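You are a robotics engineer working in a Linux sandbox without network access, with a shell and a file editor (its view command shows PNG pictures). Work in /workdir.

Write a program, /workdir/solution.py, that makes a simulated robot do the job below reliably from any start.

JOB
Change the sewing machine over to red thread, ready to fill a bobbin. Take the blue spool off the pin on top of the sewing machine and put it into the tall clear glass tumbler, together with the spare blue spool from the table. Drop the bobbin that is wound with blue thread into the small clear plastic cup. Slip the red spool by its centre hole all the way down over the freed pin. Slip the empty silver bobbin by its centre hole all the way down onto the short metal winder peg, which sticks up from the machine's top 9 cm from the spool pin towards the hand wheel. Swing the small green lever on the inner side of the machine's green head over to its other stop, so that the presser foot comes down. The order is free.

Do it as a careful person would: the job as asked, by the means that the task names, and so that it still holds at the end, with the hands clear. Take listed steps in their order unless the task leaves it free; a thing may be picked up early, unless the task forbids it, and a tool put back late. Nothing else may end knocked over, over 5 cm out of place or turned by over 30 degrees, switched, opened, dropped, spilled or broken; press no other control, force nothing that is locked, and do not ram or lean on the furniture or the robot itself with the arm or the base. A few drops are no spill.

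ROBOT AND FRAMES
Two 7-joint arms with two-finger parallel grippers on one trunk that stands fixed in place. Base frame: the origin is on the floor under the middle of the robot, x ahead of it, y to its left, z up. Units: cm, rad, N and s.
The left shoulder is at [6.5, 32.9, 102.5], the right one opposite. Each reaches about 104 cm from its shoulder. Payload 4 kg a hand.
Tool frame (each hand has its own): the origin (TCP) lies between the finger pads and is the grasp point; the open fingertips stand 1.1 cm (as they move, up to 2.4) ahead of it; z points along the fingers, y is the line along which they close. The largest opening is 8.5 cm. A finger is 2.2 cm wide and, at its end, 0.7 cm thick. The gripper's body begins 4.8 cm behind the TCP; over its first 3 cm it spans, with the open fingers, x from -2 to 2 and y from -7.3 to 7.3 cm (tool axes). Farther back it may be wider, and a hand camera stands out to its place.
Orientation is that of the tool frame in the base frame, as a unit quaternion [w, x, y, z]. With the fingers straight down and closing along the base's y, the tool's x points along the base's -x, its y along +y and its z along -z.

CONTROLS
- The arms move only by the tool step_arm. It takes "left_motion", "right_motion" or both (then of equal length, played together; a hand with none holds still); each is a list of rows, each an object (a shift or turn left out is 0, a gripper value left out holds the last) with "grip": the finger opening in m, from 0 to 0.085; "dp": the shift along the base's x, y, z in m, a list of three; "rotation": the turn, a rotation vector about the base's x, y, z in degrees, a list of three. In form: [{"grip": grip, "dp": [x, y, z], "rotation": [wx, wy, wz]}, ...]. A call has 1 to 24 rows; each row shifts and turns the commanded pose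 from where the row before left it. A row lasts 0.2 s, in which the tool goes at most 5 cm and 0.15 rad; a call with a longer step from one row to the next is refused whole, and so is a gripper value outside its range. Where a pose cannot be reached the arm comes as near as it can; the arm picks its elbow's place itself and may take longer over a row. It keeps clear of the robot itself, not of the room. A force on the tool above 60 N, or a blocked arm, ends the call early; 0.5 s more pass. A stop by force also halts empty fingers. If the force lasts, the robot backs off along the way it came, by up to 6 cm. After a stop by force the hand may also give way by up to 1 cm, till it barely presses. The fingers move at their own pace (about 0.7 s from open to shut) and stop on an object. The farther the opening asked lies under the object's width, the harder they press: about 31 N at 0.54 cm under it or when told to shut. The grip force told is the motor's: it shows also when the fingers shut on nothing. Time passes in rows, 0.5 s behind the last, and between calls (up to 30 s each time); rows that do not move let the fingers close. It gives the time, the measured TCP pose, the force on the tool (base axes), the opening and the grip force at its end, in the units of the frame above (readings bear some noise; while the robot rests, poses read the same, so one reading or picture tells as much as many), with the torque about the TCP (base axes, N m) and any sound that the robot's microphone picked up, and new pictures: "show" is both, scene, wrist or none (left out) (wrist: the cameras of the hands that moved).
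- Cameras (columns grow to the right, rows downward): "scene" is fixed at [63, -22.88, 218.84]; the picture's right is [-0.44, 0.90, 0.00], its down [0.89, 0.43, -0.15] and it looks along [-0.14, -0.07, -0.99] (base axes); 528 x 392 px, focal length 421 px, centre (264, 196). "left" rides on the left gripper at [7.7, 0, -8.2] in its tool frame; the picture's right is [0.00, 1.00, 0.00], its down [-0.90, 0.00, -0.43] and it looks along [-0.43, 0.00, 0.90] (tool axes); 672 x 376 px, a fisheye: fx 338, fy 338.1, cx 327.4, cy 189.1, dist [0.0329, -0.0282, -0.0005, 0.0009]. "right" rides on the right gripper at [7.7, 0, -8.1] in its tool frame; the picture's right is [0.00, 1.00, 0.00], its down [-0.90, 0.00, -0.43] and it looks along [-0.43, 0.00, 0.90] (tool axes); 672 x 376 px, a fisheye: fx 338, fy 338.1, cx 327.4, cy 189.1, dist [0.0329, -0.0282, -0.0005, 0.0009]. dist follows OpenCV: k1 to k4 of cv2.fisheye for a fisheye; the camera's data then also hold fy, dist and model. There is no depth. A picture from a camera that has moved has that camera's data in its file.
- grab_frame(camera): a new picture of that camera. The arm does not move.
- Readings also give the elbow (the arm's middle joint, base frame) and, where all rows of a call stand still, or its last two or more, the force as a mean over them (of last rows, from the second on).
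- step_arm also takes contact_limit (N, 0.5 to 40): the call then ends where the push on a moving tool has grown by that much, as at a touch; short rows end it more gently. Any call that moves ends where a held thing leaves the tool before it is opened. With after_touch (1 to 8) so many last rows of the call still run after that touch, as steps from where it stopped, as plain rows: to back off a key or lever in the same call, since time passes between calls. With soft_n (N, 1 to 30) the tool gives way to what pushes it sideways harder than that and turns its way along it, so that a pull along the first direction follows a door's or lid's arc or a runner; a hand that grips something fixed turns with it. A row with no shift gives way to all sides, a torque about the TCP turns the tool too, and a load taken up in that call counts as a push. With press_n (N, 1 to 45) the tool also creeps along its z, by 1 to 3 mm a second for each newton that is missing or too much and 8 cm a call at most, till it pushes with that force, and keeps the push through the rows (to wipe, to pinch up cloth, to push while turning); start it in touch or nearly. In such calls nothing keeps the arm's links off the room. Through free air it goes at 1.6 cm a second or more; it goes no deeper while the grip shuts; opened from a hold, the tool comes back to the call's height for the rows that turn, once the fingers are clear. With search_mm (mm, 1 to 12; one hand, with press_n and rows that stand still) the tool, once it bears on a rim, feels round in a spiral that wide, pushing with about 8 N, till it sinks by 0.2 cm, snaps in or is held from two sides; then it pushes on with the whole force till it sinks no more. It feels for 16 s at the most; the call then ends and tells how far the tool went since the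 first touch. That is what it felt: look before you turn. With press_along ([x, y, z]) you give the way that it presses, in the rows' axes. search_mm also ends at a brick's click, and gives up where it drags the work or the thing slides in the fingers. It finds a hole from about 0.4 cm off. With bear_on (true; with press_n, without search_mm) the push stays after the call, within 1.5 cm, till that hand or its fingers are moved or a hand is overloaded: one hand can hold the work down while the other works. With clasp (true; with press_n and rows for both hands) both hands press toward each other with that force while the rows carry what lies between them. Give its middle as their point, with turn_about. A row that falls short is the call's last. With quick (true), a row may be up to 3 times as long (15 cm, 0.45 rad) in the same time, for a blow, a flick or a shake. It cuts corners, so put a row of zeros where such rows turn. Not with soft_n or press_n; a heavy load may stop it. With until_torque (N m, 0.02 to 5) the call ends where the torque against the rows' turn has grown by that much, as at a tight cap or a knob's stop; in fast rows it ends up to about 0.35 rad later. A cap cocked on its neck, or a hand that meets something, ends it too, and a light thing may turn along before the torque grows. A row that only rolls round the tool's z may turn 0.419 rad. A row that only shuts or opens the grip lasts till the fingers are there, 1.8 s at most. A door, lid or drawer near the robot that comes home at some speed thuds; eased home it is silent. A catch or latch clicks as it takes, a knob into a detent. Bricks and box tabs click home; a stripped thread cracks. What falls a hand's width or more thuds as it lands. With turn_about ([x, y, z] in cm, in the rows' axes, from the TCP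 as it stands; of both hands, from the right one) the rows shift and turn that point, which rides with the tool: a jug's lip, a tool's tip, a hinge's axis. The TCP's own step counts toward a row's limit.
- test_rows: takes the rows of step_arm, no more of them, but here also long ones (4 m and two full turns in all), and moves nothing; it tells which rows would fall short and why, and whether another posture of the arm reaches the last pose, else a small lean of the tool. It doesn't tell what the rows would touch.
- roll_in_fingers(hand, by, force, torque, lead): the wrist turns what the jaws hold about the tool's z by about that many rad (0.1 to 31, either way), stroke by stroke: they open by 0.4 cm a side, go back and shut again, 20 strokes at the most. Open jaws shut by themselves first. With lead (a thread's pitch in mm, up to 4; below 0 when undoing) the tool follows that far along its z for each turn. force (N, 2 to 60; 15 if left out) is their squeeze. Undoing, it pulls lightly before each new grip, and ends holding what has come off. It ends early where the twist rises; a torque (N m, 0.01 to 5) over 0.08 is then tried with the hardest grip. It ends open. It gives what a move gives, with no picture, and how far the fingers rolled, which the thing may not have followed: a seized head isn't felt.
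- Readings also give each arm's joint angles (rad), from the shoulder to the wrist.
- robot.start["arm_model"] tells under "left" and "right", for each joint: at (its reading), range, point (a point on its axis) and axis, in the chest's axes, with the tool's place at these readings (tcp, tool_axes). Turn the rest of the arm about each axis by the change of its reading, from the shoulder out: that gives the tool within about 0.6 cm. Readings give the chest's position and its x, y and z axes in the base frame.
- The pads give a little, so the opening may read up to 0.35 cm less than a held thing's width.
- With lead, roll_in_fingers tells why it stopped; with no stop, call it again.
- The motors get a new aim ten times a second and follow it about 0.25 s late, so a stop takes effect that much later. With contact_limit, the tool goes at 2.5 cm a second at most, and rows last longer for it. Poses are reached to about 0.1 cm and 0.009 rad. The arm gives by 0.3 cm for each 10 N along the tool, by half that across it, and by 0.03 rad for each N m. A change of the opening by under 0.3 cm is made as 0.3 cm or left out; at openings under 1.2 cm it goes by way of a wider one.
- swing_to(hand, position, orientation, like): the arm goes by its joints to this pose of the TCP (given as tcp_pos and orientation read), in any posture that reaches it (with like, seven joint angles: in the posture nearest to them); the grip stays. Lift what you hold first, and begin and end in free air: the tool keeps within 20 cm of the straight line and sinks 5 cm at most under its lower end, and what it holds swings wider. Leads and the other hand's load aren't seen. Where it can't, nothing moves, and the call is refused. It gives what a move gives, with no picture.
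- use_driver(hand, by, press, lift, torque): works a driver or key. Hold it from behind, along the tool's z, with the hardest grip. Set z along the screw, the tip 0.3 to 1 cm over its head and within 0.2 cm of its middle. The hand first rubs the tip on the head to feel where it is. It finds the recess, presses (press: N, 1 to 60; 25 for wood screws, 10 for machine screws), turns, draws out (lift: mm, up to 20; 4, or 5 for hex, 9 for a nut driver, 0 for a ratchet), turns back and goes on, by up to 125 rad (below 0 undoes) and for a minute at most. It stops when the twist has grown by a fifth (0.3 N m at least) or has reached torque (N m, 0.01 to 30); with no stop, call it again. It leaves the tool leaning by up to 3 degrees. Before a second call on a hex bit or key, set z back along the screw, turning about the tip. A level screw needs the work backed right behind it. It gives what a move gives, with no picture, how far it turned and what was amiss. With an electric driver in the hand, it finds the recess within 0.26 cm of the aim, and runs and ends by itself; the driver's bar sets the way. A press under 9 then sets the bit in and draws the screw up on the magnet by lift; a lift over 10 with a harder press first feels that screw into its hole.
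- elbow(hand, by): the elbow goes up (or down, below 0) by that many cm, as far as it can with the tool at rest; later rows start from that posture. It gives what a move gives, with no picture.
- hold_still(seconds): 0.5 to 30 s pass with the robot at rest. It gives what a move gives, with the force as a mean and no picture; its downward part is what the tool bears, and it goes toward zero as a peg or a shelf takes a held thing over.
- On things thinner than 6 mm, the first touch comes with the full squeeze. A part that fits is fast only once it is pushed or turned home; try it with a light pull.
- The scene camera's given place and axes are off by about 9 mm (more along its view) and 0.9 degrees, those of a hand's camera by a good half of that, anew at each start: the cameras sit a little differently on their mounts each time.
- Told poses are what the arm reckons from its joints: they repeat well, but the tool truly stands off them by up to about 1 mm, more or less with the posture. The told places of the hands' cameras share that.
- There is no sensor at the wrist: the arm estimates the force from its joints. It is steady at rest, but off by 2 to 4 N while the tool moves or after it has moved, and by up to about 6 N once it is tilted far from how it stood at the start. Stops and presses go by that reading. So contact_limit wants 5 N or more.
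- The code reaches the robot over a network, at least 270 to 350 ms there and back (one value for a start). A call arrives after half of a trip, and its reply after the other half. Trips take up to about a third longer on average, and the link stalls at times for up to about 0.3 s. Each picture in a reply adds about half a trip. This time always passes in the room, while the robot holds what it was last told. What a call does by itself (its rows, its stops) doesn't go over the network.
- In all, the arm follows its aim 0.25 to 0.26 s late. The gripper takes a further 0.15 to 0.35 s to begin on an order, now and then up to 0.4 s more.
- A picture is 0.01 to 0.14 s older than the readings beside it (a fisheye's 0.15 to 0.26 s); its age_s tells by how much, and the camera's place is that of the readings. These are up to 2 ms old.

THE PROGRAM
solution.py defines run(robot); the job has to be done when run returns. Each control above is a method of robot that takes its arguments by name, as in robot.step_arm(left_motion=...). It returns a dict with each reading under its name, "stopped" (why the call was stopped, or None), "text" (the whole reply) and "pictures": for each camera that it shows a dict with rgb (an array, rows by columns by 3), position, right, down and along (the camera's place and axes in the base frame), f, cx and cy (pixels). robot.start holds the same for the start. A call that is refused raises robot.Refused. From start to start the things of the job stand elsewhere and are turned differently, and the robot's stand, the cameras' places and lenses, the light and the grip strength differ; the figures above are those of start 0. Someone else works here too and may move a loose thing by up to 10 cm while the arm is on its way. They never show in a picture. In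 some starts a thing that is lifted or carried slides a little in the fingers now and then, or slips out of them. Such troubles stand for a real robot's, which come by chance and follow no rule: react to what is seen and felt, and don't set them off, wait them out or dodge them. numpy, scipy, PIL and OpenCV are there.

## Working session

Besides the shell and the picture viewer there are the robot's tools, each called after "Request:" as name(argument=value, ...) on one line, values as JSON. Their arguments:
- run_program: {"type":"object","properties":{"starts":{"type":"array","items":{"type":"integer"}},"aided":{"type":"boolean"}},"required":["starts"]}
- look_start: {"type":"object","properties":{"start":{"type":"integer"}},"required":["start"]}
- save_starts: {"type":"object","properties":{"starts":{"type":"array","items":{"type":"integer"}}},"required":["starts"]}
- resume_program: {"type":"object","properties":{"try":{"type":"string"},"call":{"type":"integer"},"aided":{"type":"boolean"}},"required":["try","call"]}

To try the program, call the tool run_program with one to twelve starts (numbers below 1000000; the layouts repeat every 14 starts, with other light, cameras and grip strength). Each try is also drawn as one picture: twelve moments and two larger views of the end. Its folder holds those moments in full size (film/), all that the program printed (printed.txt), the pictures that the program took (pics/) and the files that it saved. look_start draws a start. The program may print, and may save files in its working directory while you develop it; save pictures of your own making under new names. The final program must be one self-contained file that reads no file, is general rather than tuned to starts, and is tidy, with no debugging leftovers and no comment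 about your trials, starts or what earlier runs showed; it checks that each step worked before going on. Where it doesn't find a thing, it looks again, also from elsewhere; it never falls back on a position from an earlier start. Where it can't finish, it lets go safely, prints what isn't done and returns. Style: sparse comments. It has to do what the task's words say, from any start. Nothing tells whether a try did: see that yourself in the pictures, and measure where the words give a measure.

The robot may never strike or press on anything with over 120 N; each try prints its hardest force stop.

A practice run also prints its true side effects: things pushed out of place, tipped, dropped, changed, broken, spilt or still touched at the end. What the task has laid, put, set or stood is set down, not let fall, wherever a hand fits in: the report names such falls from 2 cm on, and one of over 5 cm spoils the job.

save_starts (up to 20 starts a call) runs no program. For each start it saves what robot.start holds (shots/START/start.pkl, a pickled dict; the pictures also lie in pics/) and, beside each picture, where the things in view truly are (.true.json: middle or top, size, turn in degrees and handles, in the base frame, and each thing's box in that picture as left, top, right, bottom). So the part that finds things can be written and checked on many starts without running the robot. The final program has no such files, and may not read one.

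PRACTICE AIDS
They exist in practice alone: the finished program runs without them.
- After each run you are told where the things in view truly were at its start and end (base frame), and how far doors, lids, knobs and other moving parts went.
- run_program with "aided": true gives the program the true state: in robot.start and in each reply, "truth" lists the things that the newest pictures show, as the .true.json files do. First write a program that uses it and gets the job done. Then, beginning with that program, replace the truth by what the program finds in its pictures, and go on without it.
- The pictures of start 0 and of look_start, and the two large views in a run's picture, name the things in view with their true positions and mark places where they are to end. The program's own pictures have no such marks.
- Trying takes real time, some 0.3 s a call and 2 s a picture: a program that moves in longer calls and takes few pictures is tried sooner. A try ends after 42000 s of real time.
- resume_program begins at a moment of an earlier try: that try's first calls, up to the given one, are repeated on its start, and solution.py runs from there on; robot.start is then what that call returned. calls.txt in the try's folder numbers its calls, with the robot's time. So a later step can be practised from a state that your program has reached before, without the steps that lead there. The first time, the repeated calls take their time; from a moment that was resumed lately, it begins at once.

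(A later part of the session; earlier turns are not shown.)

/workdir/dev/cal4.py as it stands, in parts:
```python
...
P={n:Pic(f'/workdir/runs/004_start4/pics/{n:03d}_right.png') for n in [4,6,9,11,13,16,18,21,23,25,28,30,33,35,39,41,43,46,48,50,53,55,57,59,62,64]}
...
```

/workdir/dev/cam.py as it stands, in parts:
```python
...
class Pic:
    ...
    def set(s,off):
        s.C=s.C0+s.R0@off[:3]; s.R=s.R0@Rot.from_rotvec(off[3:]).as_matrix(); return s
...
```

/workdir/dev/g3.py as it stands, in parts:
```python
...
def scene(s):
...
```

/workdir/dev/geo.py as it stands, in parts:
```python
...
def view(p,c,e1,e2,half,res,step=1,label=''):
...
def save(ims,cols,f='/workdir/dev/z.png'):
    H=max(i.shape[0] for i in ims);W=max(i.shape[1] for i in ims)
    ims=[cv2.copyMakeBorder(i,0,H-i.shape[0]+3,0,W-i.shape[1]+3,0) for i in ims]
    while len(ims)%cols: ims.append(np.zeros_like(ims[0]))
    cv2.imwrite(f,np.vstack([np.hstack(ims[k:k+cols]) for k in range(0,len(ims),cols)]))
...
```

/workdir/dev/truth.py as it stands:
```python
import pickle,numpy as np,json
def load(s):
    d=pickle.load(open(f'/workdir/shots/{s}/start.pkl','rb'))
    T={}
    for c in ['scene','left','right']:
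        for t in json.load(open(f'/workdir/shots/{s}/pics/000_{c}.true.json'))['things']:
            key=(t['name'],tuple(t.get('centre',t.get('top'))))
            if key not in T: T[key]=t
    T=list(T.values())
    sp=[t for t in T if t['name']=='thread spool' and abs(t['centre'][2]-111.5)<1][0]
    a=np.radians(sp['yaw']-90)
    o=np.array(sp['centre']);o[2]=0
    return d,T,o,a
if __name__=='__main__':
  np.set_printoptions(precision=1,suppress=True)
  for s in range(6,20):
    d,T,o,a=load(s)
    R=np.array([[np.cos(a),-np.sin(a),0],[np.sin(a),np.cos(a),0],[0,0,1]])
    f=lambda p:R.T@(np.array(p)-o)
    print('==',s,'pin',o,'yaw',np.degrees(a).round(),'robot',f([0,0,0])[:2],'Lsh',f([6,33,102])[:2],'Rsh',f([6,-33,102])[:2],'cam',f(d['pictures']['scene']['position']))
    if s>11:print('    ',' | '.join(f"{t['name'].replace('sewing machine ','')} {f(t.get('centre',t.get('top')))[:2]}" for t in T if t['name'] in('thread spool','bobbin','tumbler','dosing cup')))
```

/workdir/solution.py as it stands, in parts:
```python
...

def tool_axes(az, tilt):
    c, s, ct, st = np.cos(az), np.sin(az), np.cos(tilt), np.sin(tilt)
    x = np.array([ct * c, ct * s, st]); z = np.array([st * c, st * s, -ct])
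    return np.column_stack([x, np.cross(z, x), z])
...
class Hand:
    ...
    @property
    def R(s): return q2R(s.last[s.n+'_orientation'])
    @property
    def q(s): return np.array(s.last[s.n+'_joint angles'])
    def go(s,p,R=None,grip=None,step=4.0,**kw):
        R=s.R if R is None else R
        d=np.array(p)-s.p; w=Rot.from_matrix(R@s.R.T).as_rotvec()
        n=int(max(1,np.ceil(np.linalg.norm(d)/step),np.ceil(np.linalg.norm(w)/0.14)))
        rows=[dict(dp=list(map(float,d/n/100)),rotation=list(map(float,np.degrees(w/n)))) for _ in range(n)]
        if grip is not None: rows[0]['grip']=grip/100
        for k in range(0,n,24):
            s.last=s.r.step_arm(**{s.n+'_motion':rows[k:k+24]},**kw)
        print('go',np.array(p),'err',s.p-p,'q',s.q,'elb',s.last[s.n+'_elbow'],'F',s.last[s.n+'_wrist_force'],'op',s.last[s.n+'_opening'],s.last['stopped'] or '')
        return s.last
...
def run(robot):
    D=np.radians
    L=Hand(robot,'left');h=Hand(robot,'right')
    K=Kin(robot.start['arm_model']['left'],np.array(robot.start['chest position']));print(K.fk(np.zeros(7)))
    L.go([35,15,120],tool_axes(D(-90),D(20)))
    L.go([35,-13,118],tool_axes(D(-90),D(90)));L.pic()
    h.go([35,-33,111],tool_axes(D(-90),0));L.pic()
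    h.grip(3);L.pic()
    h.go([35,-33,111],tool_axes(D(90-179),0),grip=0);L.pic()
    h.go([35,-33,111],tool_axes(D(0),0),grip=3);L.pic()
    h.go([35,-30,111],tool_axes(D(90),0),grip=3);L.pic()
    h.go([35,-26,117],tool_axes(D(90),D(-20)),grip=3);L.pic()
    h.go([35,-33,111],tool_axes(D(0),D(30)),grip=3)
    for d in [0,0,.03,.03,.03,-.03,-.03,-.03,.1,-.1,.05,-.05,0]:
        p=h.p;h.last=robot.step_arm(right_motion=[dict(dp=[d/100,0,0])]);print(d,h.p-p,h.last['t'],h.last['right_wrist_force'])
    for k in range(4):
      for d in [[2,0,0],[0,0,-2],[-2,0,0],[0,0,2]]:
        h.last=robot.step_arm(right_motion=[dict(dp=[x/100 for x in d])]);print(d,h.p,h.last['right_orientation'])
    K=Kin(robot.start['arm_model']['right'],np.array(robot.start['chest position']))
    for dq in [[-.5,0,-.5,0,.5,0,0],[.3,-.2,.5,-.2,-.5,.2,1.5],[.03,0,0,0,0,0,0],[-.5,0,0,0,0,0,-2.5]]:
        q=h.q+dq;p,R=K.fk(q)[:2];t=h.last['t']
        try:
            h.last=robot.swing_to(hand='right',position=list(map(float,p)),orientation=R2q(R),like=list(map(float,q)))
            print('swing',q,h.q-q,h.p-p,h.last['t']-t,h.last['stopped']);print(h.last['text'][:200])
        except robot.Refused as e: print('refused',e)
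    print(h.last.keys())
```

View /workdir/dev/z.png

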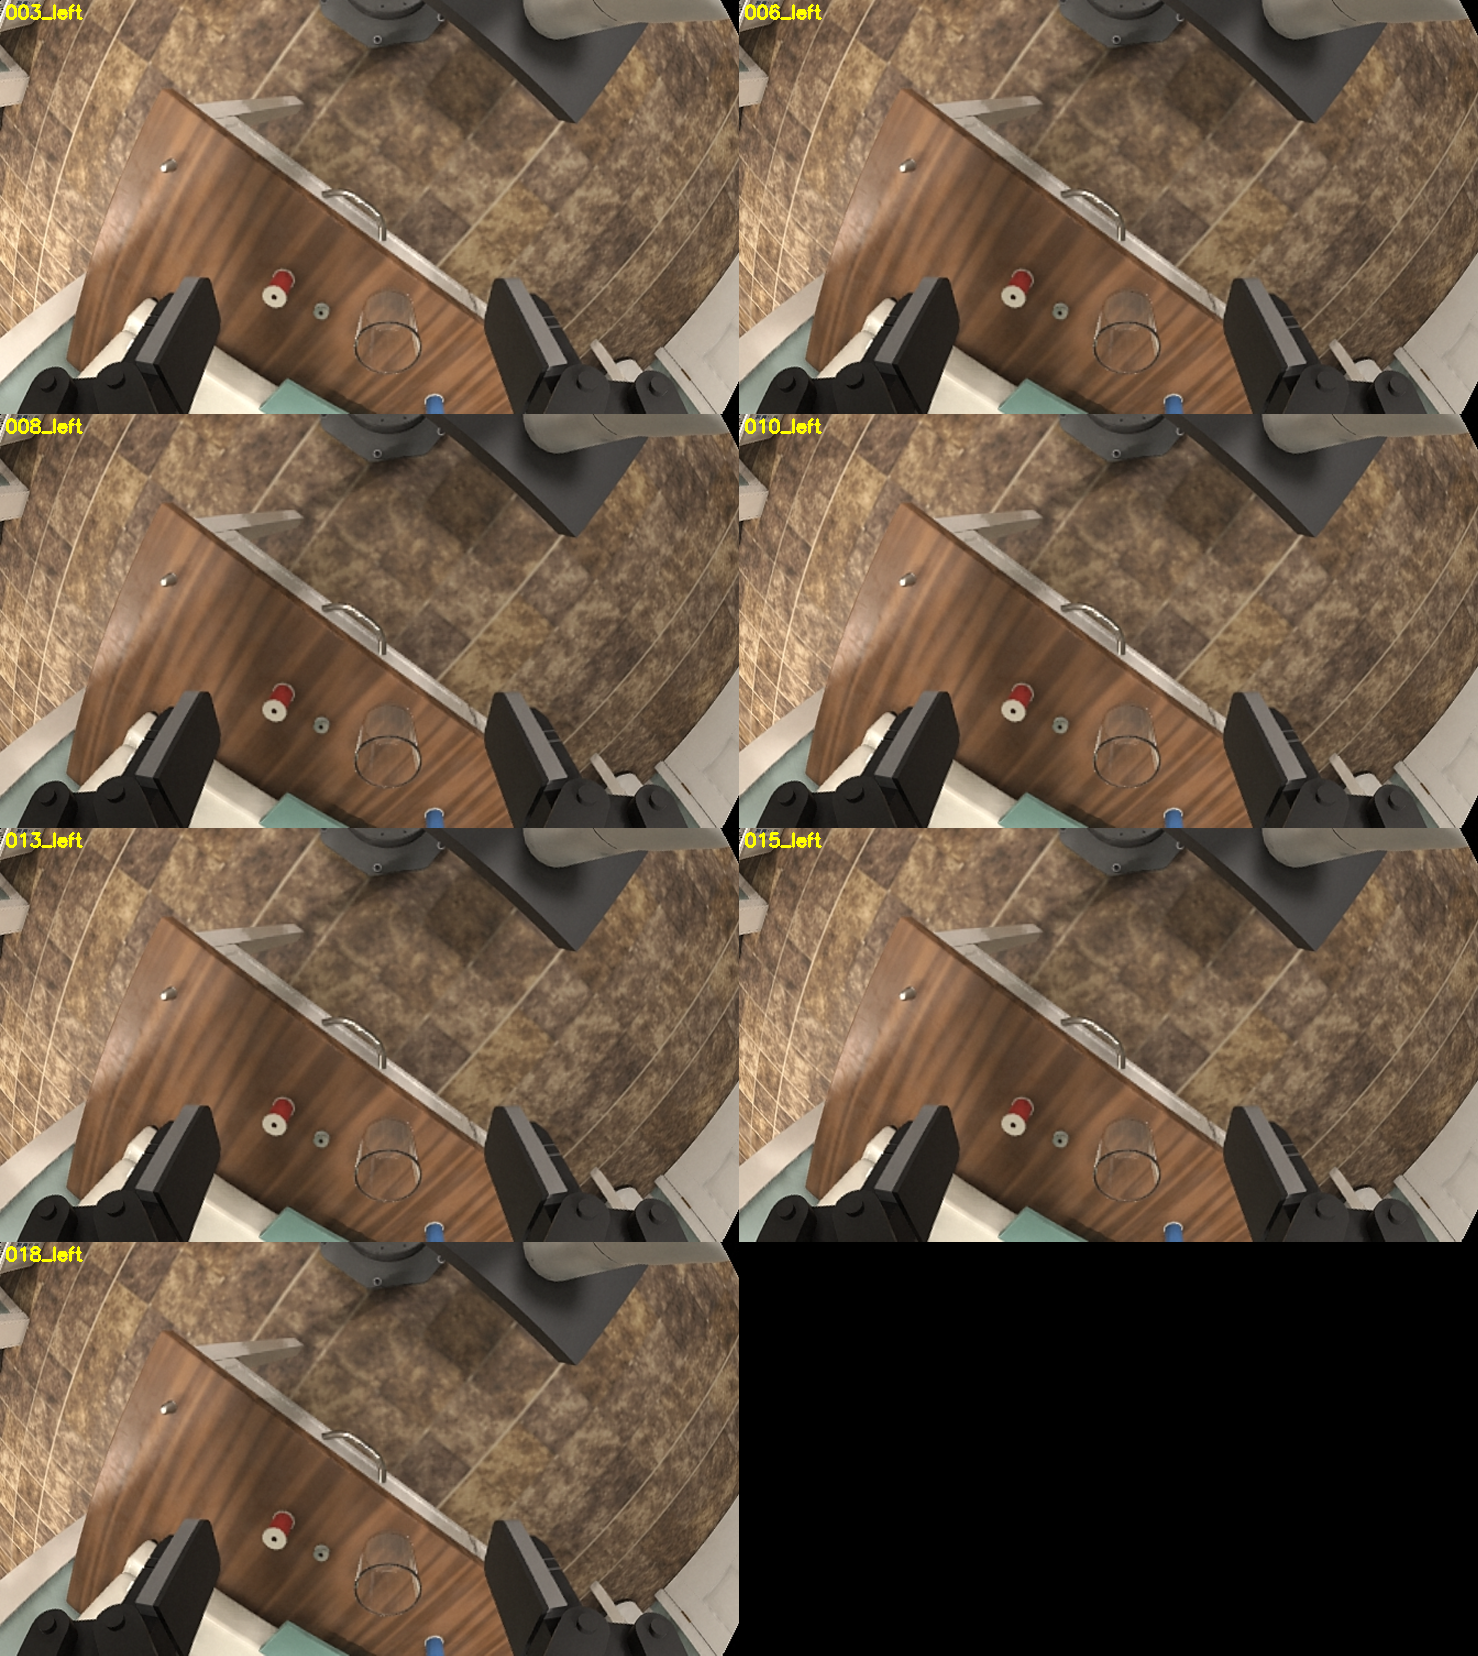

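```bash
cd /workdir/dev; cat > g4.py <<'E'
from g3 import *
X,Y,Z=np.eye(3)
def base(s):
    p,r=scene(s);p.set(r.x);p.C=p.C+geo.O;return p
geo.save([geo.view(base(6),[0,0,89.6],Y,X,(55,22),.14,5,'bar'),geo.view(base(0),[0,0,89.6],Y,X,(55,22),.14,5,'bar'),geo.view(base(6),[-3,0,120],Y,-Z,(55,32),.14,5,'x=-3'),geo.view(base(5),[37,-33,128],Y,-Z,(25,22),.07,2,'x=37')],2)
E
python3 g4.py
```

```text
(no output)
```

View /workdir/dev/z.png

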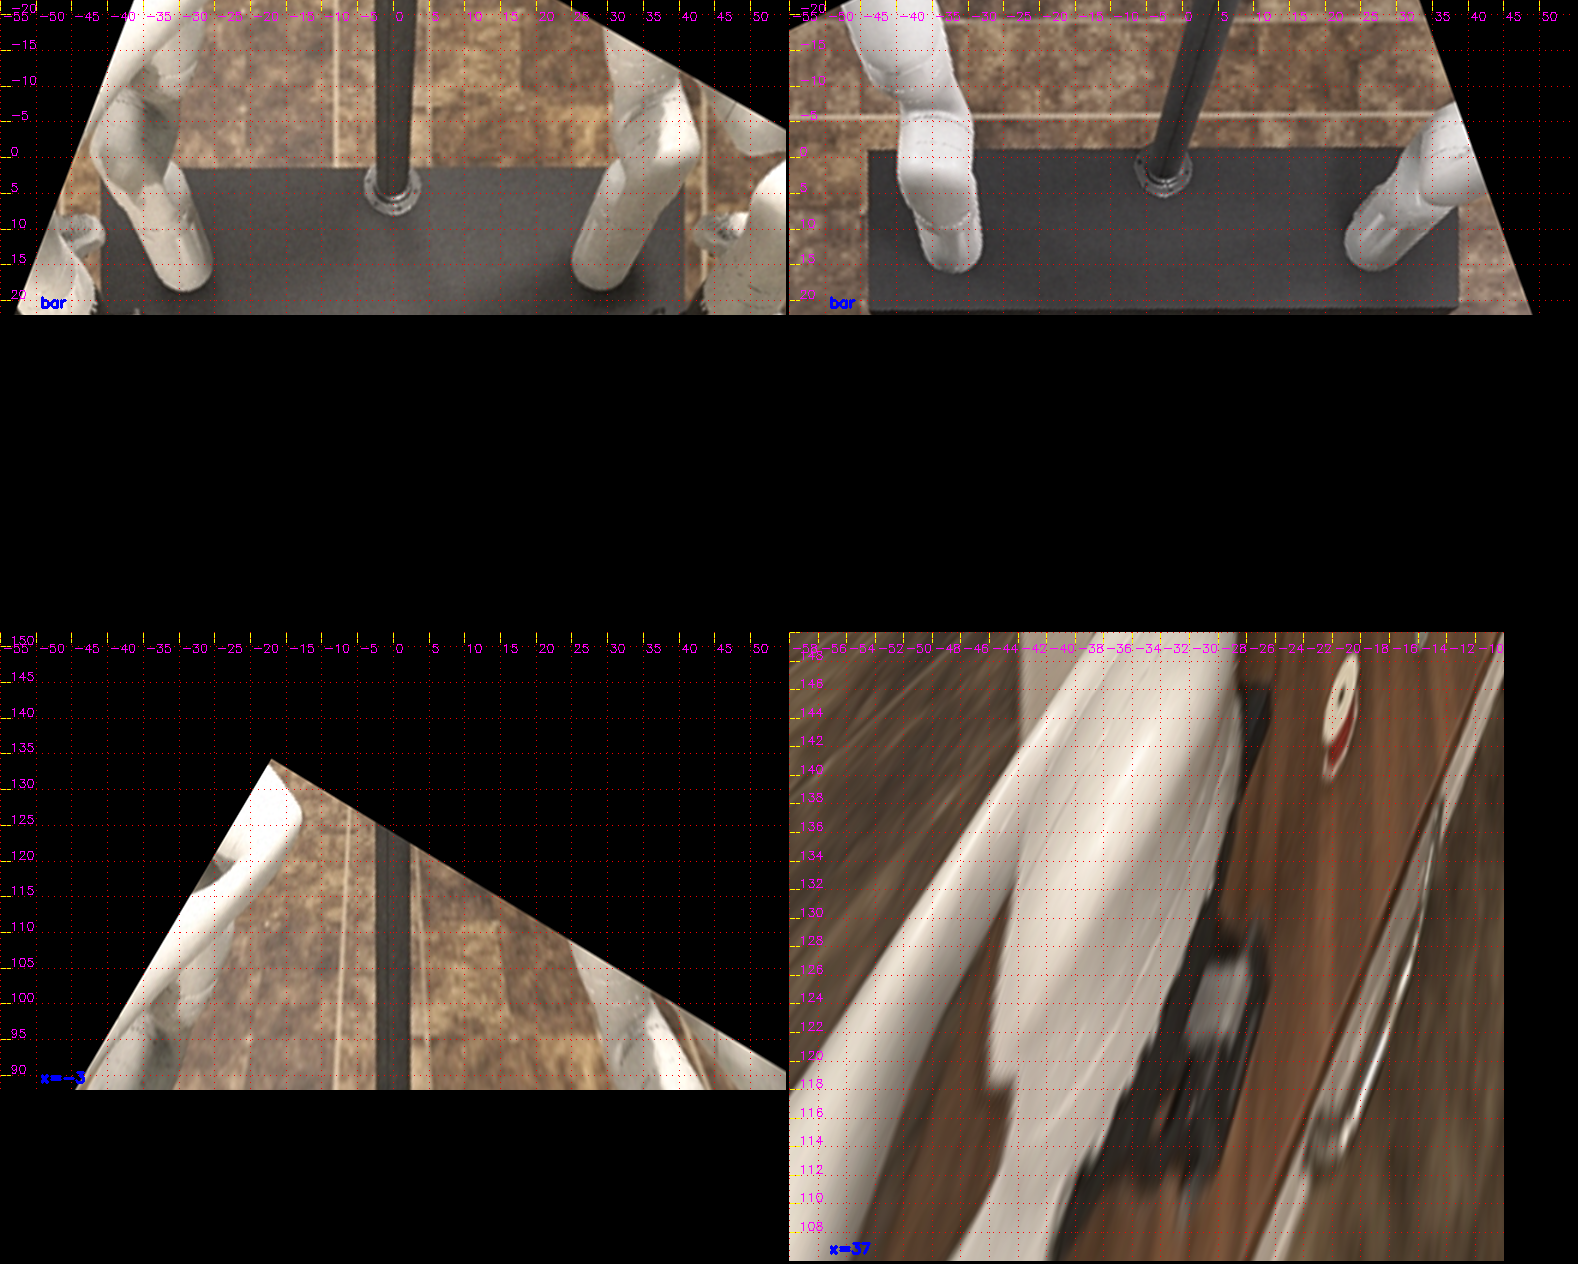

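```bash
cd /workdir/dev/parts; cat > 00_head.py <<'E'
"""Change the sewing machine over to red thread. Lengths are in cm, angles in rad.

Places are given in the base frame, or in the machine frame: its origin is on the floor under the
spool pin, x runs toward the green head, y toward the operator and z up.
"""
from dataclasses import dataclass, field

import cv2
import numpy as np
from scipy import ndimage
from scipy.optimize import least_squares
from scipy.spatial.transform import Rotation

rad = np.radians
UP = np.array([0.0, 0.0, 1.0])

TABLE_Z = 80.0
TABLE_BOX = (-28, 125, -28, 40, 60, TABLE_Z)
MACHINE_BOXES = {
    'bed': (-16, 23.5, -6.5, 10.5, 80, 87.5),
    'tray': (8, 34, -7, 19, 80, 87.3),
    'column': (-16, -3.5, -5.5, 9.7, 80, 108.6),
    'arm': (-14, 22, -3, 7.3, 101, 109),
    'head': (13.6, 23, -3.5, 8.4, 95, 108.6),
    'wheel': (-19, -16, -2.7, 6.7, 97.8, 107.2),
    'controls': (-13.5, -7, 9, 12.3, 88.5, 101.5),
    'button': (17.5, 20.5, 8, 9.8, 97, 100),
    'slider': (-6, -4.4, 4.2, 5.8, 109, 110.5),
    'post': (-11.5, -10.5, 1.5, 2.5, 109, 110.3),
    'guide': (16, 17.3, -0.6, 0.6, 109, 110.6),
    'lever': (11.9, 12.9, 5.5, 11.3, 94, 99.4),
    'pin': (-0.3, 0.3, -0.3, 0.3, 109, 113.5),
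    'peg': (-8.8, -8.2, 1.7, 2.3, 109, 111.3),
}
ROOM_BOXES = [TABLE_BOX, (-200, 200, -60, -27, 0, 300), (-20, 200, -60, -21, 124, 300),
              (-26, -14, -28, -5, 80, 105), (72, 125, -28, 40, 80, 125)]
ROBOT_BOXES = [(-11, 16, -47, 47, 0, 75), (-10, -2, -4, 4, 0, 250)]
PIN_FOOT, PIN_TOP = np.array([0, 0, 109.1]), 113.5
PEG_FOOT, PEG_TOP = np.array([-8.5, 2, 109.4]), 111.3
LEVER_PIVOT, LEVER_LENGTH, LEVER_RADIUS = np.array([12.4, 6, 97]), 5.25, 0.45
LEVER_UP, LEVER_DOWN = rad(20.5), rad(-29.5)


@dataclass(frozen=True)
class Kind:
    name: str
    radius: float
    height: float
    hole: float = 0.0
    core: float = 0.0


RED_SPOOL = Kind('red spool', 1.55, 5.0, 0.38, 1.36)
BLUE_SPOOL = Kind('blue spool', 1.55, 5.0, 0.38, 1.36)
BLUE_BOBBIN = Kind('blue bobbin', 1.05, 1.15, 0.31, 0.9)
EMPTY_BOBBIN = Kind('empty bobbin', 1.05, 1.15, 0.31, 0.42)
TUMBLER = Kind('tumbler', 4.0, 9.2)
CUP = Kind('cup', 3.0, 5.2)
TUMBLER_FLOOR = 1.5


class Trouble(Exception):
    """A step did not work."""


def unit(v):
    return v / (np.linalg.norm(v, axis=-1, keepdims=True) + 1e-12)


def heading(azimuth):
    return np.array([np.cos(azimuth), np.sin(azimuth), 0.0])


def turn(vector):
    return Rotation.from_rotvec(vector).as_matrix()


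def turn_between(a, b):
    return Rotation.from_matrix(b @ np.swapaxes(a, -1, -2)).as_rotvec()


def tool_axes(azimuth, tilt):
    """Fingers tilted from straight down toward the azimuth, with the camera on top."""
    x = np.cos(tilt) * heading(azimuth) + np.sin(tilt) * UP
    z = np.sin(tilt) * heading(azimuth) - np.cos(tilt) * UP
    return np.column_stack([x, np.cross(z, x), z])
E
cat > 20_kin.py <<'E'


# ---------------------------------------------------------------- shapes and kinematics

def finger_reach(opening):
    """How far the fingertips stand ahead of the TCP."""
    return np.sqrt(5.75 ** 2 - (opening / 2 - 0.57) ** 2) - 3.3


def hand_spheres(opening):
    """The hand as rows of x, y, z, radius in the tool frame; the radii include a margin."""
    y, tip = opening / 2, finger_reach(opening)
    half = [(x, y + 0.4, tip - back, 0.45) for x in (-0.75, 0.75) for back in (0.35, 1.3, 2.3)]
    half += [(x, y + out, tip - back, 1.0) for x in (-0.6, 0.6) for out, back in ((0.8, 3.4), (1.7, 4.3), (2.5, 5.1))]
    half += [(0, y / 2 + 3.8, (tip - 12.6) / 2, 1.9), (0, 5.3, -7.8, 2.0), (0, y / 2 + 1.2, -4.6, 2.5)]
    half += [(8.0, out, -9.4, 2.8) for out in (1.6, 4.8)]
    middle = [(0, 0, -9.5, 4.8), (5.5, 0, -13, 3.5)] + [(0, 0, z, 5.5) for z in (-14, -19, -25)]
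    return np.array(half + [(x, -y, z, r) for x, y, z, r in half] + middle)


def box_gap(points, boxes):
    boxes = np.asarray(boxes, np.float32)
    gap = np.full(points.shape[:-1], np.inf, np.float32)
    x, y, z = np.moveaxis(points.astype(np.float32), -1, 0)
    for box in boxes:
        square = 0
        for v, low, high in zip((x, y, z), box[0::2], box[1::2]):
            square = square + np.maximum(np.maximum(low - v, v - high), 0) ** 2
        gap = np.minimum(gap, square)
    return np.sqrt(gap)


def segment_gap(points, a, b):
    along = np.clip(np.sum((points - a) * (b - a), -1) / np.sum((b - a) ** 2, -1), 0, 1)
    return np.linalg.norm(points - a - along[..., None] * (b - a), axis=-1)


def glide(p0, r0, p1, r1, shift=4.0, angle=0.14):
    """Poses along straight moves, the first left out; a leading batch axis stays in front."""
    spin = turn_between(r0, r1)
    n = int(np.ceil(max(np.linalg.norm(p1 - p0, axis=-1).max() / shift,
                        np.linalg.norm(spin, axis=-1).max() / angle, 1)))
    shares = np.arange(1, n + 1) / n
    return (np.stack([p0 + s * (p1 - p0) for s in shares], -2),
            np.stack([turn(s * spin) @ r0 for s in shares], -3))


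class Chain:
    """Kinematics of one arm, for many postures at once."""

    def __init__(self, model, chest):
        self.low, self.high = np.array(model['range']).T
        self.points, self.axes = np.array(model['point']) + chest, unit(np.array(model['axis']))
        self.tcp = np.array(model['tcp']) + chest
        self.tool = Rotation.from_matrix(np.array(model['tool_axes']).T).as_matrix()
        stretched = self.forward(-np.array([model['at']]))
        self.tcp, self.tool, self.points, self.axes = (part[0] for part in stretched)
        self.shoulder = self.points[1]

    def forward(self, q):
        """TCP, tool axes, joint points and joint axes."""
        r, t = np.tile(np.eye(3), (len(q), 1, 1)), np.zeros((len(q), 3))
        points, axes = [], []
        for point, axis, angle in zip(self.points, self.axes, q.T):
            points.append(r @ point + t)
            axes.append(r @ axis)
            k = np.cross(np.eye(3), axis)
            r = r @ (np.eye(3) + np.sin(angle)[:, None, None] * k + (1 - np.cos(angle))[:, None, None] * (k @ k))
            t = points[-1] - r @ point
        return r @ self.tcp + t, r @ self.tool, np.stack(points, 1), np.stack(axes, 1)

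    def follow(self, q, p, r, rounds=2):
        """Least joint motion to the poses, as the robot makes it, and what is left of the way."""
        for _ in range(rounds):
            tcp, tool, points, axes = self.forward(q)
            error = np.hstack([(p - tcp) / 30, np.cross(tool, r, axis=-2).sum(-1) / 2])
            jac = np.concatenate([np.cross(axes, tcp[:, None] - points) / 30, axes], 2)
            gram = np.swapaxes(jac, 1, 2) @ jac + 1e-4 * np.eye(6)
            step = (jac @ np.linalg.solve(gram, error[..., None]))[..., 0]
            q = q + step / np.maximum(1, np.abs(step).max(1, keepdims=True) / 0.4)
        return q, np.linalg.norm(error, axis=1)

    def postures(self, p, r):
        """Postures with the elbow up for each pose, and the pose that each belongs to."""
        upper, fore = np.diff(self.points[[1, 3, 5], 2])
        swivels = rad(np.arange(-75, 76, 15))
        owner = np.repeat(np.arange(len(p)), len(swivels))
        swivel = np.tile(swivels, len(p))[:, None]
        line = p[owner] - (self.tcp[2] - self.points[5, 2]) * r[owner, :, 2] - self.shoulder
        span = np.linalg.norm(line, axis=1, keepdims=True)
        keep = (span[:, 0] > 26) & (span[:, 0] < upper + fore - 0.2)
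        owner, swivel, line, span = owner[keep], swivel[keep], line[keep], span[keep]
        if not len(owner):
            return np.zeros((0, 7)), owner
        along = (upper ** 2 - fore ** 2 + span ** 2) / (2 * span)
        side = unit(np.cross(UP, line))
        out = np.cos(swivel) * np.cross(unit(line), side) + np.sin(swivel) * side
        elbow = along * unit(line) + np.sqrt(upper ** 2 - along ** 2) * out
        a, b = unit(elbow), unit(line - elbow)
        hinge = unit(np.cross(a, b))
        top = Rotation.from_matrix(np.stack([np.cross(hinge, a), hinge, a], 2))
        low = np.stack([np.cross(hinge, b), hinge, b], 1)
        wrist = Rotation.from_matrix(low @ r[owner] @ self.tool.T)
        bend = np.arccos(np.sum(a * b, 1, keepdims=True))
        both = [[e, e * [1, -1, 1] + [np.pi, 0, np.pi]] for e in (top.as_euler('ZYZ'), wrist.as_euler('ZYZ'))]
        q = np.vstack([np.hstack([s, bend, w]) for s in both[0] for w in both[1]])
        q = (q * np.sign(self.axes.sum(1)) + np.pi) % (2 * np.pi) - np.pi
        owner = np.tile(owner, 4)
        keep = self.slack(q) > 0
        q, miss = self.follow(q[keep], p[owner[keep]], r[owner[keep]], 4)
        return q[miss < 0.01], owner[keep][miss < 0.01]

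    def slack(self, q):
        """How far the joints stay from their ends and the elbow from being straight."""
        return np.minimum(np.minimum(q - self.low, self.high - q).min(-1) - 0.08, q[..., 3] - 0.3)

    @staticmethod
    def link_spheres(points):
        shoulder, elbow, wrist = points[:, 1], points[:, 3], points[:, 5]
        centres = [shoulder + s * (elbow - shoulder) for s in np.linspace(0.2, 1, 6)]
        centres += [elbow + s * (wrist - elbow) for s in np.linspace(0.25, 1, 4)]
        return np.stack(centres, 1), np.array([7, 7, 7, 7, 7, 8.5, 6.5, 6.5, 6.5, 7])


@dataclass(eq=False)
class Thing:
    kind: Kind
    centre: np.ndarray
    axis: np.ndarray = field(default_factory=UP.copy)
    held: bool = False

    @property
    def upright(self):
        return abs(self.axis[2]) > 0.9

    @property
    def top(self):
        return self.centre + self.axis * self.kind.height / 2

    @property
    def foot(self):
        return self.centre - self.axis * self.kind.height / 2

    def gap(self, points):
        along = (points - self.centre) @ self.axis
        across = np.linalg.norm(points - self.centre - along[..., None] * self.axis, axis=-1)
        return np.hypot(np.maximum(np.abs(along) - self.kind.height / 2, 0), np.maximum(across - self.kind.radius, 0))


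class World:
    """Where the machine and the loose things are believed to be."""

    def __init__(self, origin, yaw):
        self.origin, self.yaw, self.things = origin, yaw, []

    @property
    def axes(self):
        return turn(self.yaw * UP)

    def to_base(self, points):
        return np.asarray(points, float) @ self.axes.T + self.origin

    def to_machine(self, points):
        return (points - self.origin) @ self.axes

    def gap(self, points, skip=()):
        boxes = ROOM_BOXES + [box for name, box in MACHINE_BOXES.items() if name not in skip]
        gap = box_gap(self.to_machine(points), boxes)
        low = points[..., 2] < 125
        near, rest = points[low], gap[low]
        for thing in self.things:
            if not thing.held and thing not in skip:
                rest = np.minimum(rest, thing.gap(near))
        gap[low] = rest
        return gap
E
cat > 30_arm.py <<'E'


# ---------------------------------------------------------------- moving the arms

@dataclass
class Option:
    """One way to do a step: the hand's poses, of which the first lies in free air."""
    poses: list
    cost: float = 0.0
    note: object = None


@dataclass
class Plan:
    arm: object
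    option: Option
    posture: np.ndarray
    cost: float
    route: list = None


class Arm:
    def __init__(self, link, side, world):
        self.link, self.side, self.world = link, side, world
        start = link.robot.start
        self.chain = Chain(start['arm_model'][side], np.array(start['chest position']))
        self.aim = self.pose
        self.other = self.load = None
        self.random = np.random.default_rng(0)

    def reading(self, name):
        return np.array(self.link.last[f'{self.side}_{name}'])

    @property
    def pose(self):
        w, x, y, z = self.reading('orientation')
        return self.reading('tcp_pos'), Rotation.from_quat([x, y, z, w]).as_matrix()

    @property
    def q(self):
        return self.reading('joint angles')

    @property
    def opening(self):
        return float(self.reading('opening'))

    def spheres(self, opening=None, loaded=False):
        spheres = hand_spheres(self.opening if opening is None else opening)
        if loaded and self.load:
            kind = self.load.kind
            ends = [self.load.centre + s * max(kind.height / 2 - 1, 0) * self.load.axis for s in (-1, 1)]
            spheres = np.vstack([spheres, [(*end, kind.radius + 0.5) for end in ends]])
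        return spheres

    def hand_gap(self, p, r, spheres, skip=()):
        centres = p[..., None, :] + spheres[:, :3] @ np.swapaxes(r, -1, -2)
        return (self.world.gap(centres, skip) - spheres[:, 3]).min(-1)

    def body_gap(self, q):
        """Clearance of the links from the room, and of links and hand from the robot itself."""
        p, r, points, _ = self.chain.forward(q)
        links, radii = Chain.link_spheres(points)
        gap = (self.world.gap(links) - radii).min(1)
        hand = p[:, None] + np.array([[0, 0, -4], [0, 0, -13], [0, 0, -22], [8, 0, -10]]) @ np.swapaxes(r, 1, 2)
        body, radii = np.concatenate([links, hand], 1), np.r_[radii, 7.5, 6, 6, 7]
        gap = np.minimum(gap, (box_gap(body, ROBOT_BOXES) - radii).min(1))
        shoulder, foot = self.chain.shoulder, self.chain.shoulder - 30 * UP
        for a, b in ((shoulder, foot), (shoulder, points[:, 3:4])):
            gap = np.minimum(gap, (segment_gap(body[:, -4:], a, b) - radii[-4:] - 7).min(1))
        tcp, _, far, _ = self.other.chain.forward(self.other.q[None])
        line = [far[0, 1] - 30 * UP, far[0, 1], far[0, 3], far[0, 5], tcp[0]]
        for a, b, radius in zip(line, line[1:], (7, 8, 8, 12)):
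            gap = np.minimum(gap, (segment_gap(body, a, b) - radii - radius).min(1))
        return gap

    def rehearse(self, q, p, r):
        """Follows each row of poses from its posture: the cost (inf where it fails), the last postures."""
        q, worst = q.copy(), np.zeros(len(q))
        for k in range(p.shape[1]):
            live = np.isfinite(worst)
            if not live.any():
                break
            moved, miss = self.chain.follow(q[live], p[live, k], r[live, k], 3)
            slack, gap = self.chain.slack(moved), self.body_gap(moved)
            jump = np.abs(moved - q[live]).max(1)
            cost = 6 * np.maximum(0.35 - slack, 0) + 0.3 * np.maximum(5 - gap, 0) + 4 * np.maximum(jump - 0.25, 0)
            cost[(miss > 0.01) | (slack < 0) | (gap < 0) | (jump > 0.6)] = np.inf
            worst[live], q[live] = np.maximum(worst[live], cost), moved
        return worst, q

    def routes_to(self, p1, r1):
        """Straight moves from here to a pose: direct, or over a raised level."""
        p0, r0 = self.aim
        yield [(p1, r1)]
        front = self.world.axes[:, 1]
        for level in (100, 108, 116, 124):
            a, b = (np.r_[p[:2], max(p[2], level)] for p in (p0, p1))
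            if level > min(p0[2], p1[2]):
                yield [(a, r0), (b, r1), (p1, r1)]
                ahead = [p + front * max(24 - self.world.to_machine(p)[1], 0) for p in (a, b)]
                yield [(a, r0), (ahead[0], r0), (ahead[1], r1), (b, r1), (p1, r1)]

    def route_is_clear(self, p, r):
        spheres = self.spheres(loaded=True)
        margin = np.minimum(1.5, np.minimum(*(np.linalg.norm(p - end, axis=-1) for end in (self.aim[0], p[-1]))) / 4)
        leeway = min(0, self.hand_gap(*self.aim, spheres))
        return np.all(self.hand_gap(p, r, spheres) >= margin + leeway - 0.05)

    def plans(self, options, opening, skip, arrive=True):
        """The workable options with their postures, cheapest first."""
        p = np.array([[pose[0] for pose in option.poses] for option in options])
        r = np.array([[pose[1] for pose in option.poses] for option in options])
        legs = [(p[:, :1], r[:, :1])] + [glide(p[:, k], r[:, k], p[:, k + 1], r[:, k + 1], 3.0) for k in range(p.shape[1] - 1)]
        p, r = (np.concatenate(part, 1) for part in zip(*legs))
        spheres = self.spheres(opening)
        gap = self.hand_gap(p, r, spheres, skip).min(1)
        raised = spheres.copy()
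        raised[:12, 3] = -1
        cost = np.array([option.cost for option in options])
        cost += 0.8 * np.maximum(2 - self.hand_gap(p, r, raised, skip).min(1), 0)
        free = np.flatnonzero(gap > -0.08)
        if not len(free):
            return []
        q, owner = self.chain.postures(p[free, 0], r[free, 0])
        owner = free[owner]
        total = cost[owner] + 0.5 * np.abs(q - self.q).max(1) + 0.2 * np.abs(q - self.q).sum(1)
        best = np.argsort(total)[:600]
        q, owner, total = q[best], owner[best], total[best]
        total += self.rehearse(q, p[owner], r[owner])[0] + 0.5
        found = [Plan(self, options[owner[k]], q[k], total[k]) for k in np.argsort(total)[:12] if np.isfinite(total[k])]
        for k in list(dict.fromkeys(owner[np.argsort(total)][:60 * arrive]))[:4]:
            for route in self.routes_to(p[k, 0], r[k, 0]):
                stops = [self.aim] + route
                way = [np.concatenate(part) for part in zip(*(glide(*a, *b) for a, b in zip(stops, stops[1:])))]
                if self.route_is_clear(*way):
                    strain, end = self.rehearse(self.q[None], way[0][None], way[1][None])
                    strain = strain[0] / 3 + self.rehearse(end, p[k:k + 1], r[k:k + 1])[0][0]
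                    if np.isfinite(strain):
                        move = np.abs(end[0] - self.q)
                        found.append(Plan(self, options[k], end[0], cost[k] + strain + 0.5 * move.max() + 0.2 * move.sum(), route))
                        break
        return sorted(found, key=lambda plan: plan.cost)

    def swing_is_clear(self, q0, q1, ends):
        shares = np.linspace(0, 1, int(np.abs(q1 - q0).max() / 0.05) + 2)[1:, None]
        q = q0 + shares * (q1 - q0)
        p, r = self.chain.forward(q)[:2]
        margin = np.minimum(3, np.min([np.linalg.norm(p - end, axis=1) for end in ends], 0) / 4) - 0.3
        return bool(np.all(self.body_gap(q) > -0.3) and np.all(self.hand_gap(p, r, self.spheres(loaded=True)) > margin))

    def joint_route(self, goal):
        """Postures that lead clear of everything to the goal, by as few detours as will do."""
        start = self.q
        ends = self.chain.forward(np.array([start, goal]))[0]
        if self.swing_is_clear(start, goal, ends):
            return [goal]
        raised = []
        for q in (start, goal):
            p, r = self.chain.forward(q[None])[:2]
            back = unit(np.r_[self.chain.shoulder[:2] - p[0, :2], 0])
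            high, miss = self.chain.follow(q[None], p + 10 * UP + 6 * back, r, 8)
            good = miss[0] < 0.01 and self.chain.slack(high)[0] > 0 and self.swing_is_clear(q, high[0], ends)
            raised.append(high[0] if good else q)
        if self.swing_is_clear(*raised, ends):
            return raised + [goal]
        shares = self.random.uniform(0.2, 0.8, (600, 1))
        vias = raised[0] + shares * (raised[1] - raised[0]) + self.random.normal(size=(600, 7)) * self.random.uniform(0.1, 0.8, (600, 1))
        vias = vias[self.chain.slack(vias) > 0]
        p, r = self.chain.forward(vias)[:2]
        vias = vias[(self.body_gap(vias) > 1) & (self.hand_gap(p, r, self.spheres(loaded=True)) > 4)]
        length = sum(np.linalg.norm((vias - q) * [2, 2, 2, 2, 1, 1, 1], axis=1) for q in raised)
        for via in vias[np.argsort(length)][:120]:
            if self.swing_is_clear(raised[0], via, ends) and self.swing_is_clear(via, raised[1], ends):
                return [raised[0], via, raised[1], goal]
        return None

    def swing(self, goal, pose=None):
        start = self.q
        if pose is None and np.abs(goal - start).max() < 0.01:
            return
        p, r = self.chain.forward(start + np.linspace(0, 1, 21)[:, None] * (goal - start))[:2]
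        stray = np.linalg.norm(p - np.linspace(p[0], p[-1], 21), axis=1).max()
        if stray > 12 or p[:, 2].min() < min(p[0, 2], p[-1, 2]) - 3:
            self.swing((start + goal) / 2)
            return self.swing(goal, pose)
        p, r = pose or (p[-1], r[-1])
        x, y, z, w = Rotation.from_matrix(r).as_quat().tolist()
        self.link.call('swing_to', hand=self.side, position=p.tolist(), orientation=[w, x, y, z], like=goal.tolist())
        self.aim = (p, r)
        self.check_arrival()

    def go(self, plan):
        """Brings the hand to the plan's first pose; False if there is no way."""
        if plan.route:
            self.move(*plan.route)
            return True
        route = self.joint_route(plan.posture)
        if route is None:
            return False
        try:
            for q in route[:-1]:
                self.swing(q)
            self.swing(route[-1], plan.option.poses[0])
        except self.link.robot.Refused:
            return False
        return True

    def check_arrival(self):
        stopped = self.link.last['stopped']
        p, r = self.pose
        if stopped or np.linalg.norm(p - self.aim[0]) > 0.8 or np.linalg.norm(turn_between(r, self.aim[1])) > 0.06:
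            self.aim = (p, r)
            raise Trouble(f'the {self.side} hand did not arrive: {stopped}')

    def rows(self, poses, shift):
        rows = []
        for pose in poses:
            if np.abs(pose[0] - self.aim[0]).max() + np.abs(pose[1] - self.aim[1]).max() < 1e-4:
                continue
            n = len(glide(*self.aim, *pose, shift)[0])
            rows += [{'dp': ((pose[0] - self.aim[0]) / 100 / n).tolist(),
                      'rotation': np.degrees(turn_between(self.aim[1], pose[1]) / n).tolist()} for _ in range(n)]
            self.aim = pose
        return rows

    def move(self, *poses, shift=4.0, grip=None):
        rows = self.rows(poses, shift) or [{}]
        if grip is not None:
            rows[0]['grip'] = grip / 100
        for k in range(0, len(rows), 24):
            if self.link.call('step_arm', **{f'{self.side}_motion': rows[k:k + 24]})['stopped']:
                break
        self.check_arrival()

    def feel(self, *poses, limit=8.0, shift=0.5):
        """A slow move that ends at a touch; tells whether there was one."""
        rows = self.rows(poses, shift) or [{}]
        for k in range(0, len(rows), 24):
            if self.link.call('step_arm', contact_limit=limit, **{f'{self.side}_motion': rows[k:k + 24]})['stopped']:
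                self.aim = self.pose
                return True
        return False

    def shifted(self, offset):
        return self.aim[0] + offset, self.aim[1]

    def grip(self, opening):
        self.link.call('step_arm', **{f'{self.side}_motion': [{'grip': float(np.clip(opening, 0, 8.5)) / 100}]})


class Link:
    """The robot, with its latest readings."""

    def __init__(self, robot):
        self.robot, self.last = robot, robot.start

    def call(self, control, **arguments):
        self.last = getattr(self.robot, control)(**arguments)
        return self.last


def reach(arms, options, opening=None, skip=()):
    """Picks the best option for the arms and brings that hand to its first pose."""
    plans = sorted((plan for arm in arms for plan in arm.plans(options, opening, skip)), key=lambda plan: plan.cost)
    for plan in plans[:8]:
        if plan.arm.go(plan):
            return plan.arm, plan.option
    raise Trouble('no clear way to reach it')
E
cat > t_ex.py <<'E'

import time
np.set_printoptions(precision=2, suppress=True, linewidth=160)
def run(robot):
    link=Link(robot);world=World(np.array([87.,27,0]),rad(90))
    L,R=Arm(link,'left',world),Arm(link,'right',world);L.other,R.other=R,L
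    def to(arm,p,az,t):
        t0=time.time();reach([arm],[Option([(np.array(p,float),tool_axes(rad(az),rad(t)))])]);print(arm.q,arm.pose[0],time.time()-t0,link.last['t'])
    pic=lambda:robot.grab_frame(camera='left')
    to(R,[48,-27,108],0,0)
    to(L,[48,-3,112],-90,100);pic()
    R.grip(3);pic()
    to(R,[48,-27,108],-90,0);pic()
    R.grip(0);pic()
    R.grip(3)
    to(R,[48,-22,113],-90,0);pic()
    to(R,[48,-22,113],0,0);pic()
E
cat 00_head.py 20_kin.py 30_arm.py t_ex.py > ../../solution.py
```

```text
(no output)
```

Request:
run_program(starts=[6], aided=true)

```text
start 6: the program ran to its end; ended at 40 s after 22 calls; force stops 0; side effects: none; picture: runs/006_start6/film.png
truly, at the start (base frame, cm): thread spool middle [87.0, 27.0, 111.5], turned 180.0 degrees; tumbler middle [53.0, 40.7, 84.6], turned 85.0 degrees; thread spool middle [62.7, 58.5, 82.5], turned 3.0 degrees; bobbin middle [66.8, 65.1, 80.6], turned 83.0 degrees; dosing cup middle [73.1, 67.9, 82.6], turned -119.0 degrees; thread spool middle [58.6, 26.8, 82.5], turned -163.0 degrees; spool pin top [87.0, 27.0, 109.1], turned -90.0 degrees; bobbin middle [59.1, 33.7, 80.6], turned -144.0 degrees; bobbin winder top [85.0, 18.5, 109.4], turned -90.0 degrees; presser foot lever middle [79.1, 39.7, 97.7], turned to 50.0 degrees (shut 0.0, open 50.0); sewing machine speed dial middle [76.9, 17.5, 99.0], turned to 55.0 degrees (shut 0.0, open 110.0); sewing machine run button middle [78.1, 46.0, 98.5], slid to -0.0 (shut 0.0, open 0.3)
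truly, at the end (base frame, cm): thread spool middle [87.0, 27.0, 111.5], turned 180.0 degrees; tumbler middle [53.0, 40.7, 84.6], turned 85.0 degrees; thread spool middle [62.7, 58.5, 82.5], turned 3.0 degrees; bobbin middle [66.8, 65.1, 80.6], turned 83.0 degrees; dosing cup middle [73.1, 67.9, 82.6], turned -119.0 degrees; thread spool middle [58.6, 26.8, 82.5], turned -163.0 degrees; spool pin top [87.0, 27.0, 109.1], turned -90.0 degrees; bobbin middle [59.1, 33.7, 80.6], turned -144.0 degrees; bobbin winder top [85.0, 18.5, 109.4], turned -90.0 degrees; presser foot lever middle [79.1, 39.7, 97.7], turned to 50.0 degrees (shut 0.0, open 50.0); thimble middle [55.0, 5.0, 81.0], turned 180.0 degrees; sewing machine speed dial middle [76.9, 17.5, 99.0], turned to 55.0 degrees (shut 0.0, open 110.0); sewing machine power switch middle [76.9, 14.5, 90.5], turned to -0.0 degrees (shut 0.0, open 50.0); sewing machine hand wheel middle [85.0, 9.6, 102.5], turned to -0.0 degrees (shut 0.0, open 360.0); bobbin winder slider middle [82.1, 21.8, 109.8], slid to 0.0 (shut 0.0, open 2.0); bobbin winder spindle middle [85.0, 18.5, 109.7], turned to 0.0 degrees (shut 0.0, open 360.0)
truly, parts that move: presser foot lever turns from 0 (shut) to 50 (open) degrees: 50 at the start, 50 to 50 on the way, 50 at the end; sewing machine speed dial turns from 0 (shut) to 110 (open) degrees: 55 at the start, 55 to 55 on the way, 55 at the end; sewing machine run button slides from 0 (shut) to 3 (open) mm: -0 at the start, -0 to -0 on the way, -0 at the end; sewing machine needle bar slides from 0 (shut) to 14 (open) mm: -0 at the start, -0 to -0 on the way, -0 at the end; bobbin cover slides from 0 (shut) to 36 (open) mm: 0 at the start, 0 to 0 on the way, 0 at the end; bobbin winder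 slider slides from 0 (shut) to 20 (open) mm: 0 at the start, 0 to 0 on the way, 0 at the end; presser foot slides from 0 (shut) to 12 (open) mm: 12 at the start, 12 to 12 on the way, 12 at the end; bobbin winder spindle turns from 0 (shut) to 360 (open) degrees: 0 at the start, 0 to 0 on the way, 0 at the end
[-2.52 -0.34 -2.36  1.41 -0.24  1.49  0.15] [ 47.97 -27.08 108.15] 5.362816095352173 5.4
[ 0.1   0.71 -0.04  1.93  1.39 -1.64 -0.49] [ 48.01  -3.   111.99] 15.981863737106323 21.5
[-2.31 -0.45 -1.98  1.41 -0.41  1.54 -1.26] [ 47.93 -27.04 108.11] 3.203381061553955 27.8
[-2.27 -0.46 -2.    1.22 -0.42  1.71 -1.41] [ 48.01 -21.99 112.99] 1.443126916885376 33.6
[-2.43 -0.36 -2.35  1.23 -0.26  1.65  0.03] [ 48.03 -22.   113.  ] 4.809814929962158 39.3
```

```bash
cd /workdir/dev; cat > g5.py <<'E'
from cam import *
import geo,glob
F=sorted(glob.glob('../runs/006_start6/pics/*left.png'))[1:];P=[Pic(f) for f in F]
for p in P:p.C=p.C+geo.O
X,Y,Z=np.eye(3)
def v(p,c,half,res,step,l):
    p.C=p.C-c;return geo.view(p,[0,0,half[1]-4],-X,-Z,half,res,step,l)
geo.save([v(P[1],[48,-27,108],(14,15),.055,2,'side'),v(P[2],[48,-27,108],(14,15),.055,2,'back'),v(P[3],[48,-27,108],(14,15),.055,2,'back0'),v(P[4],[48,-22,113],(7,7),.027,1,'back'),v(P[5],[48,-22+2,113],(7,7),.027,1,'side y+2')],3)
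E
python3 g5.py
```

```text
(no output)
```

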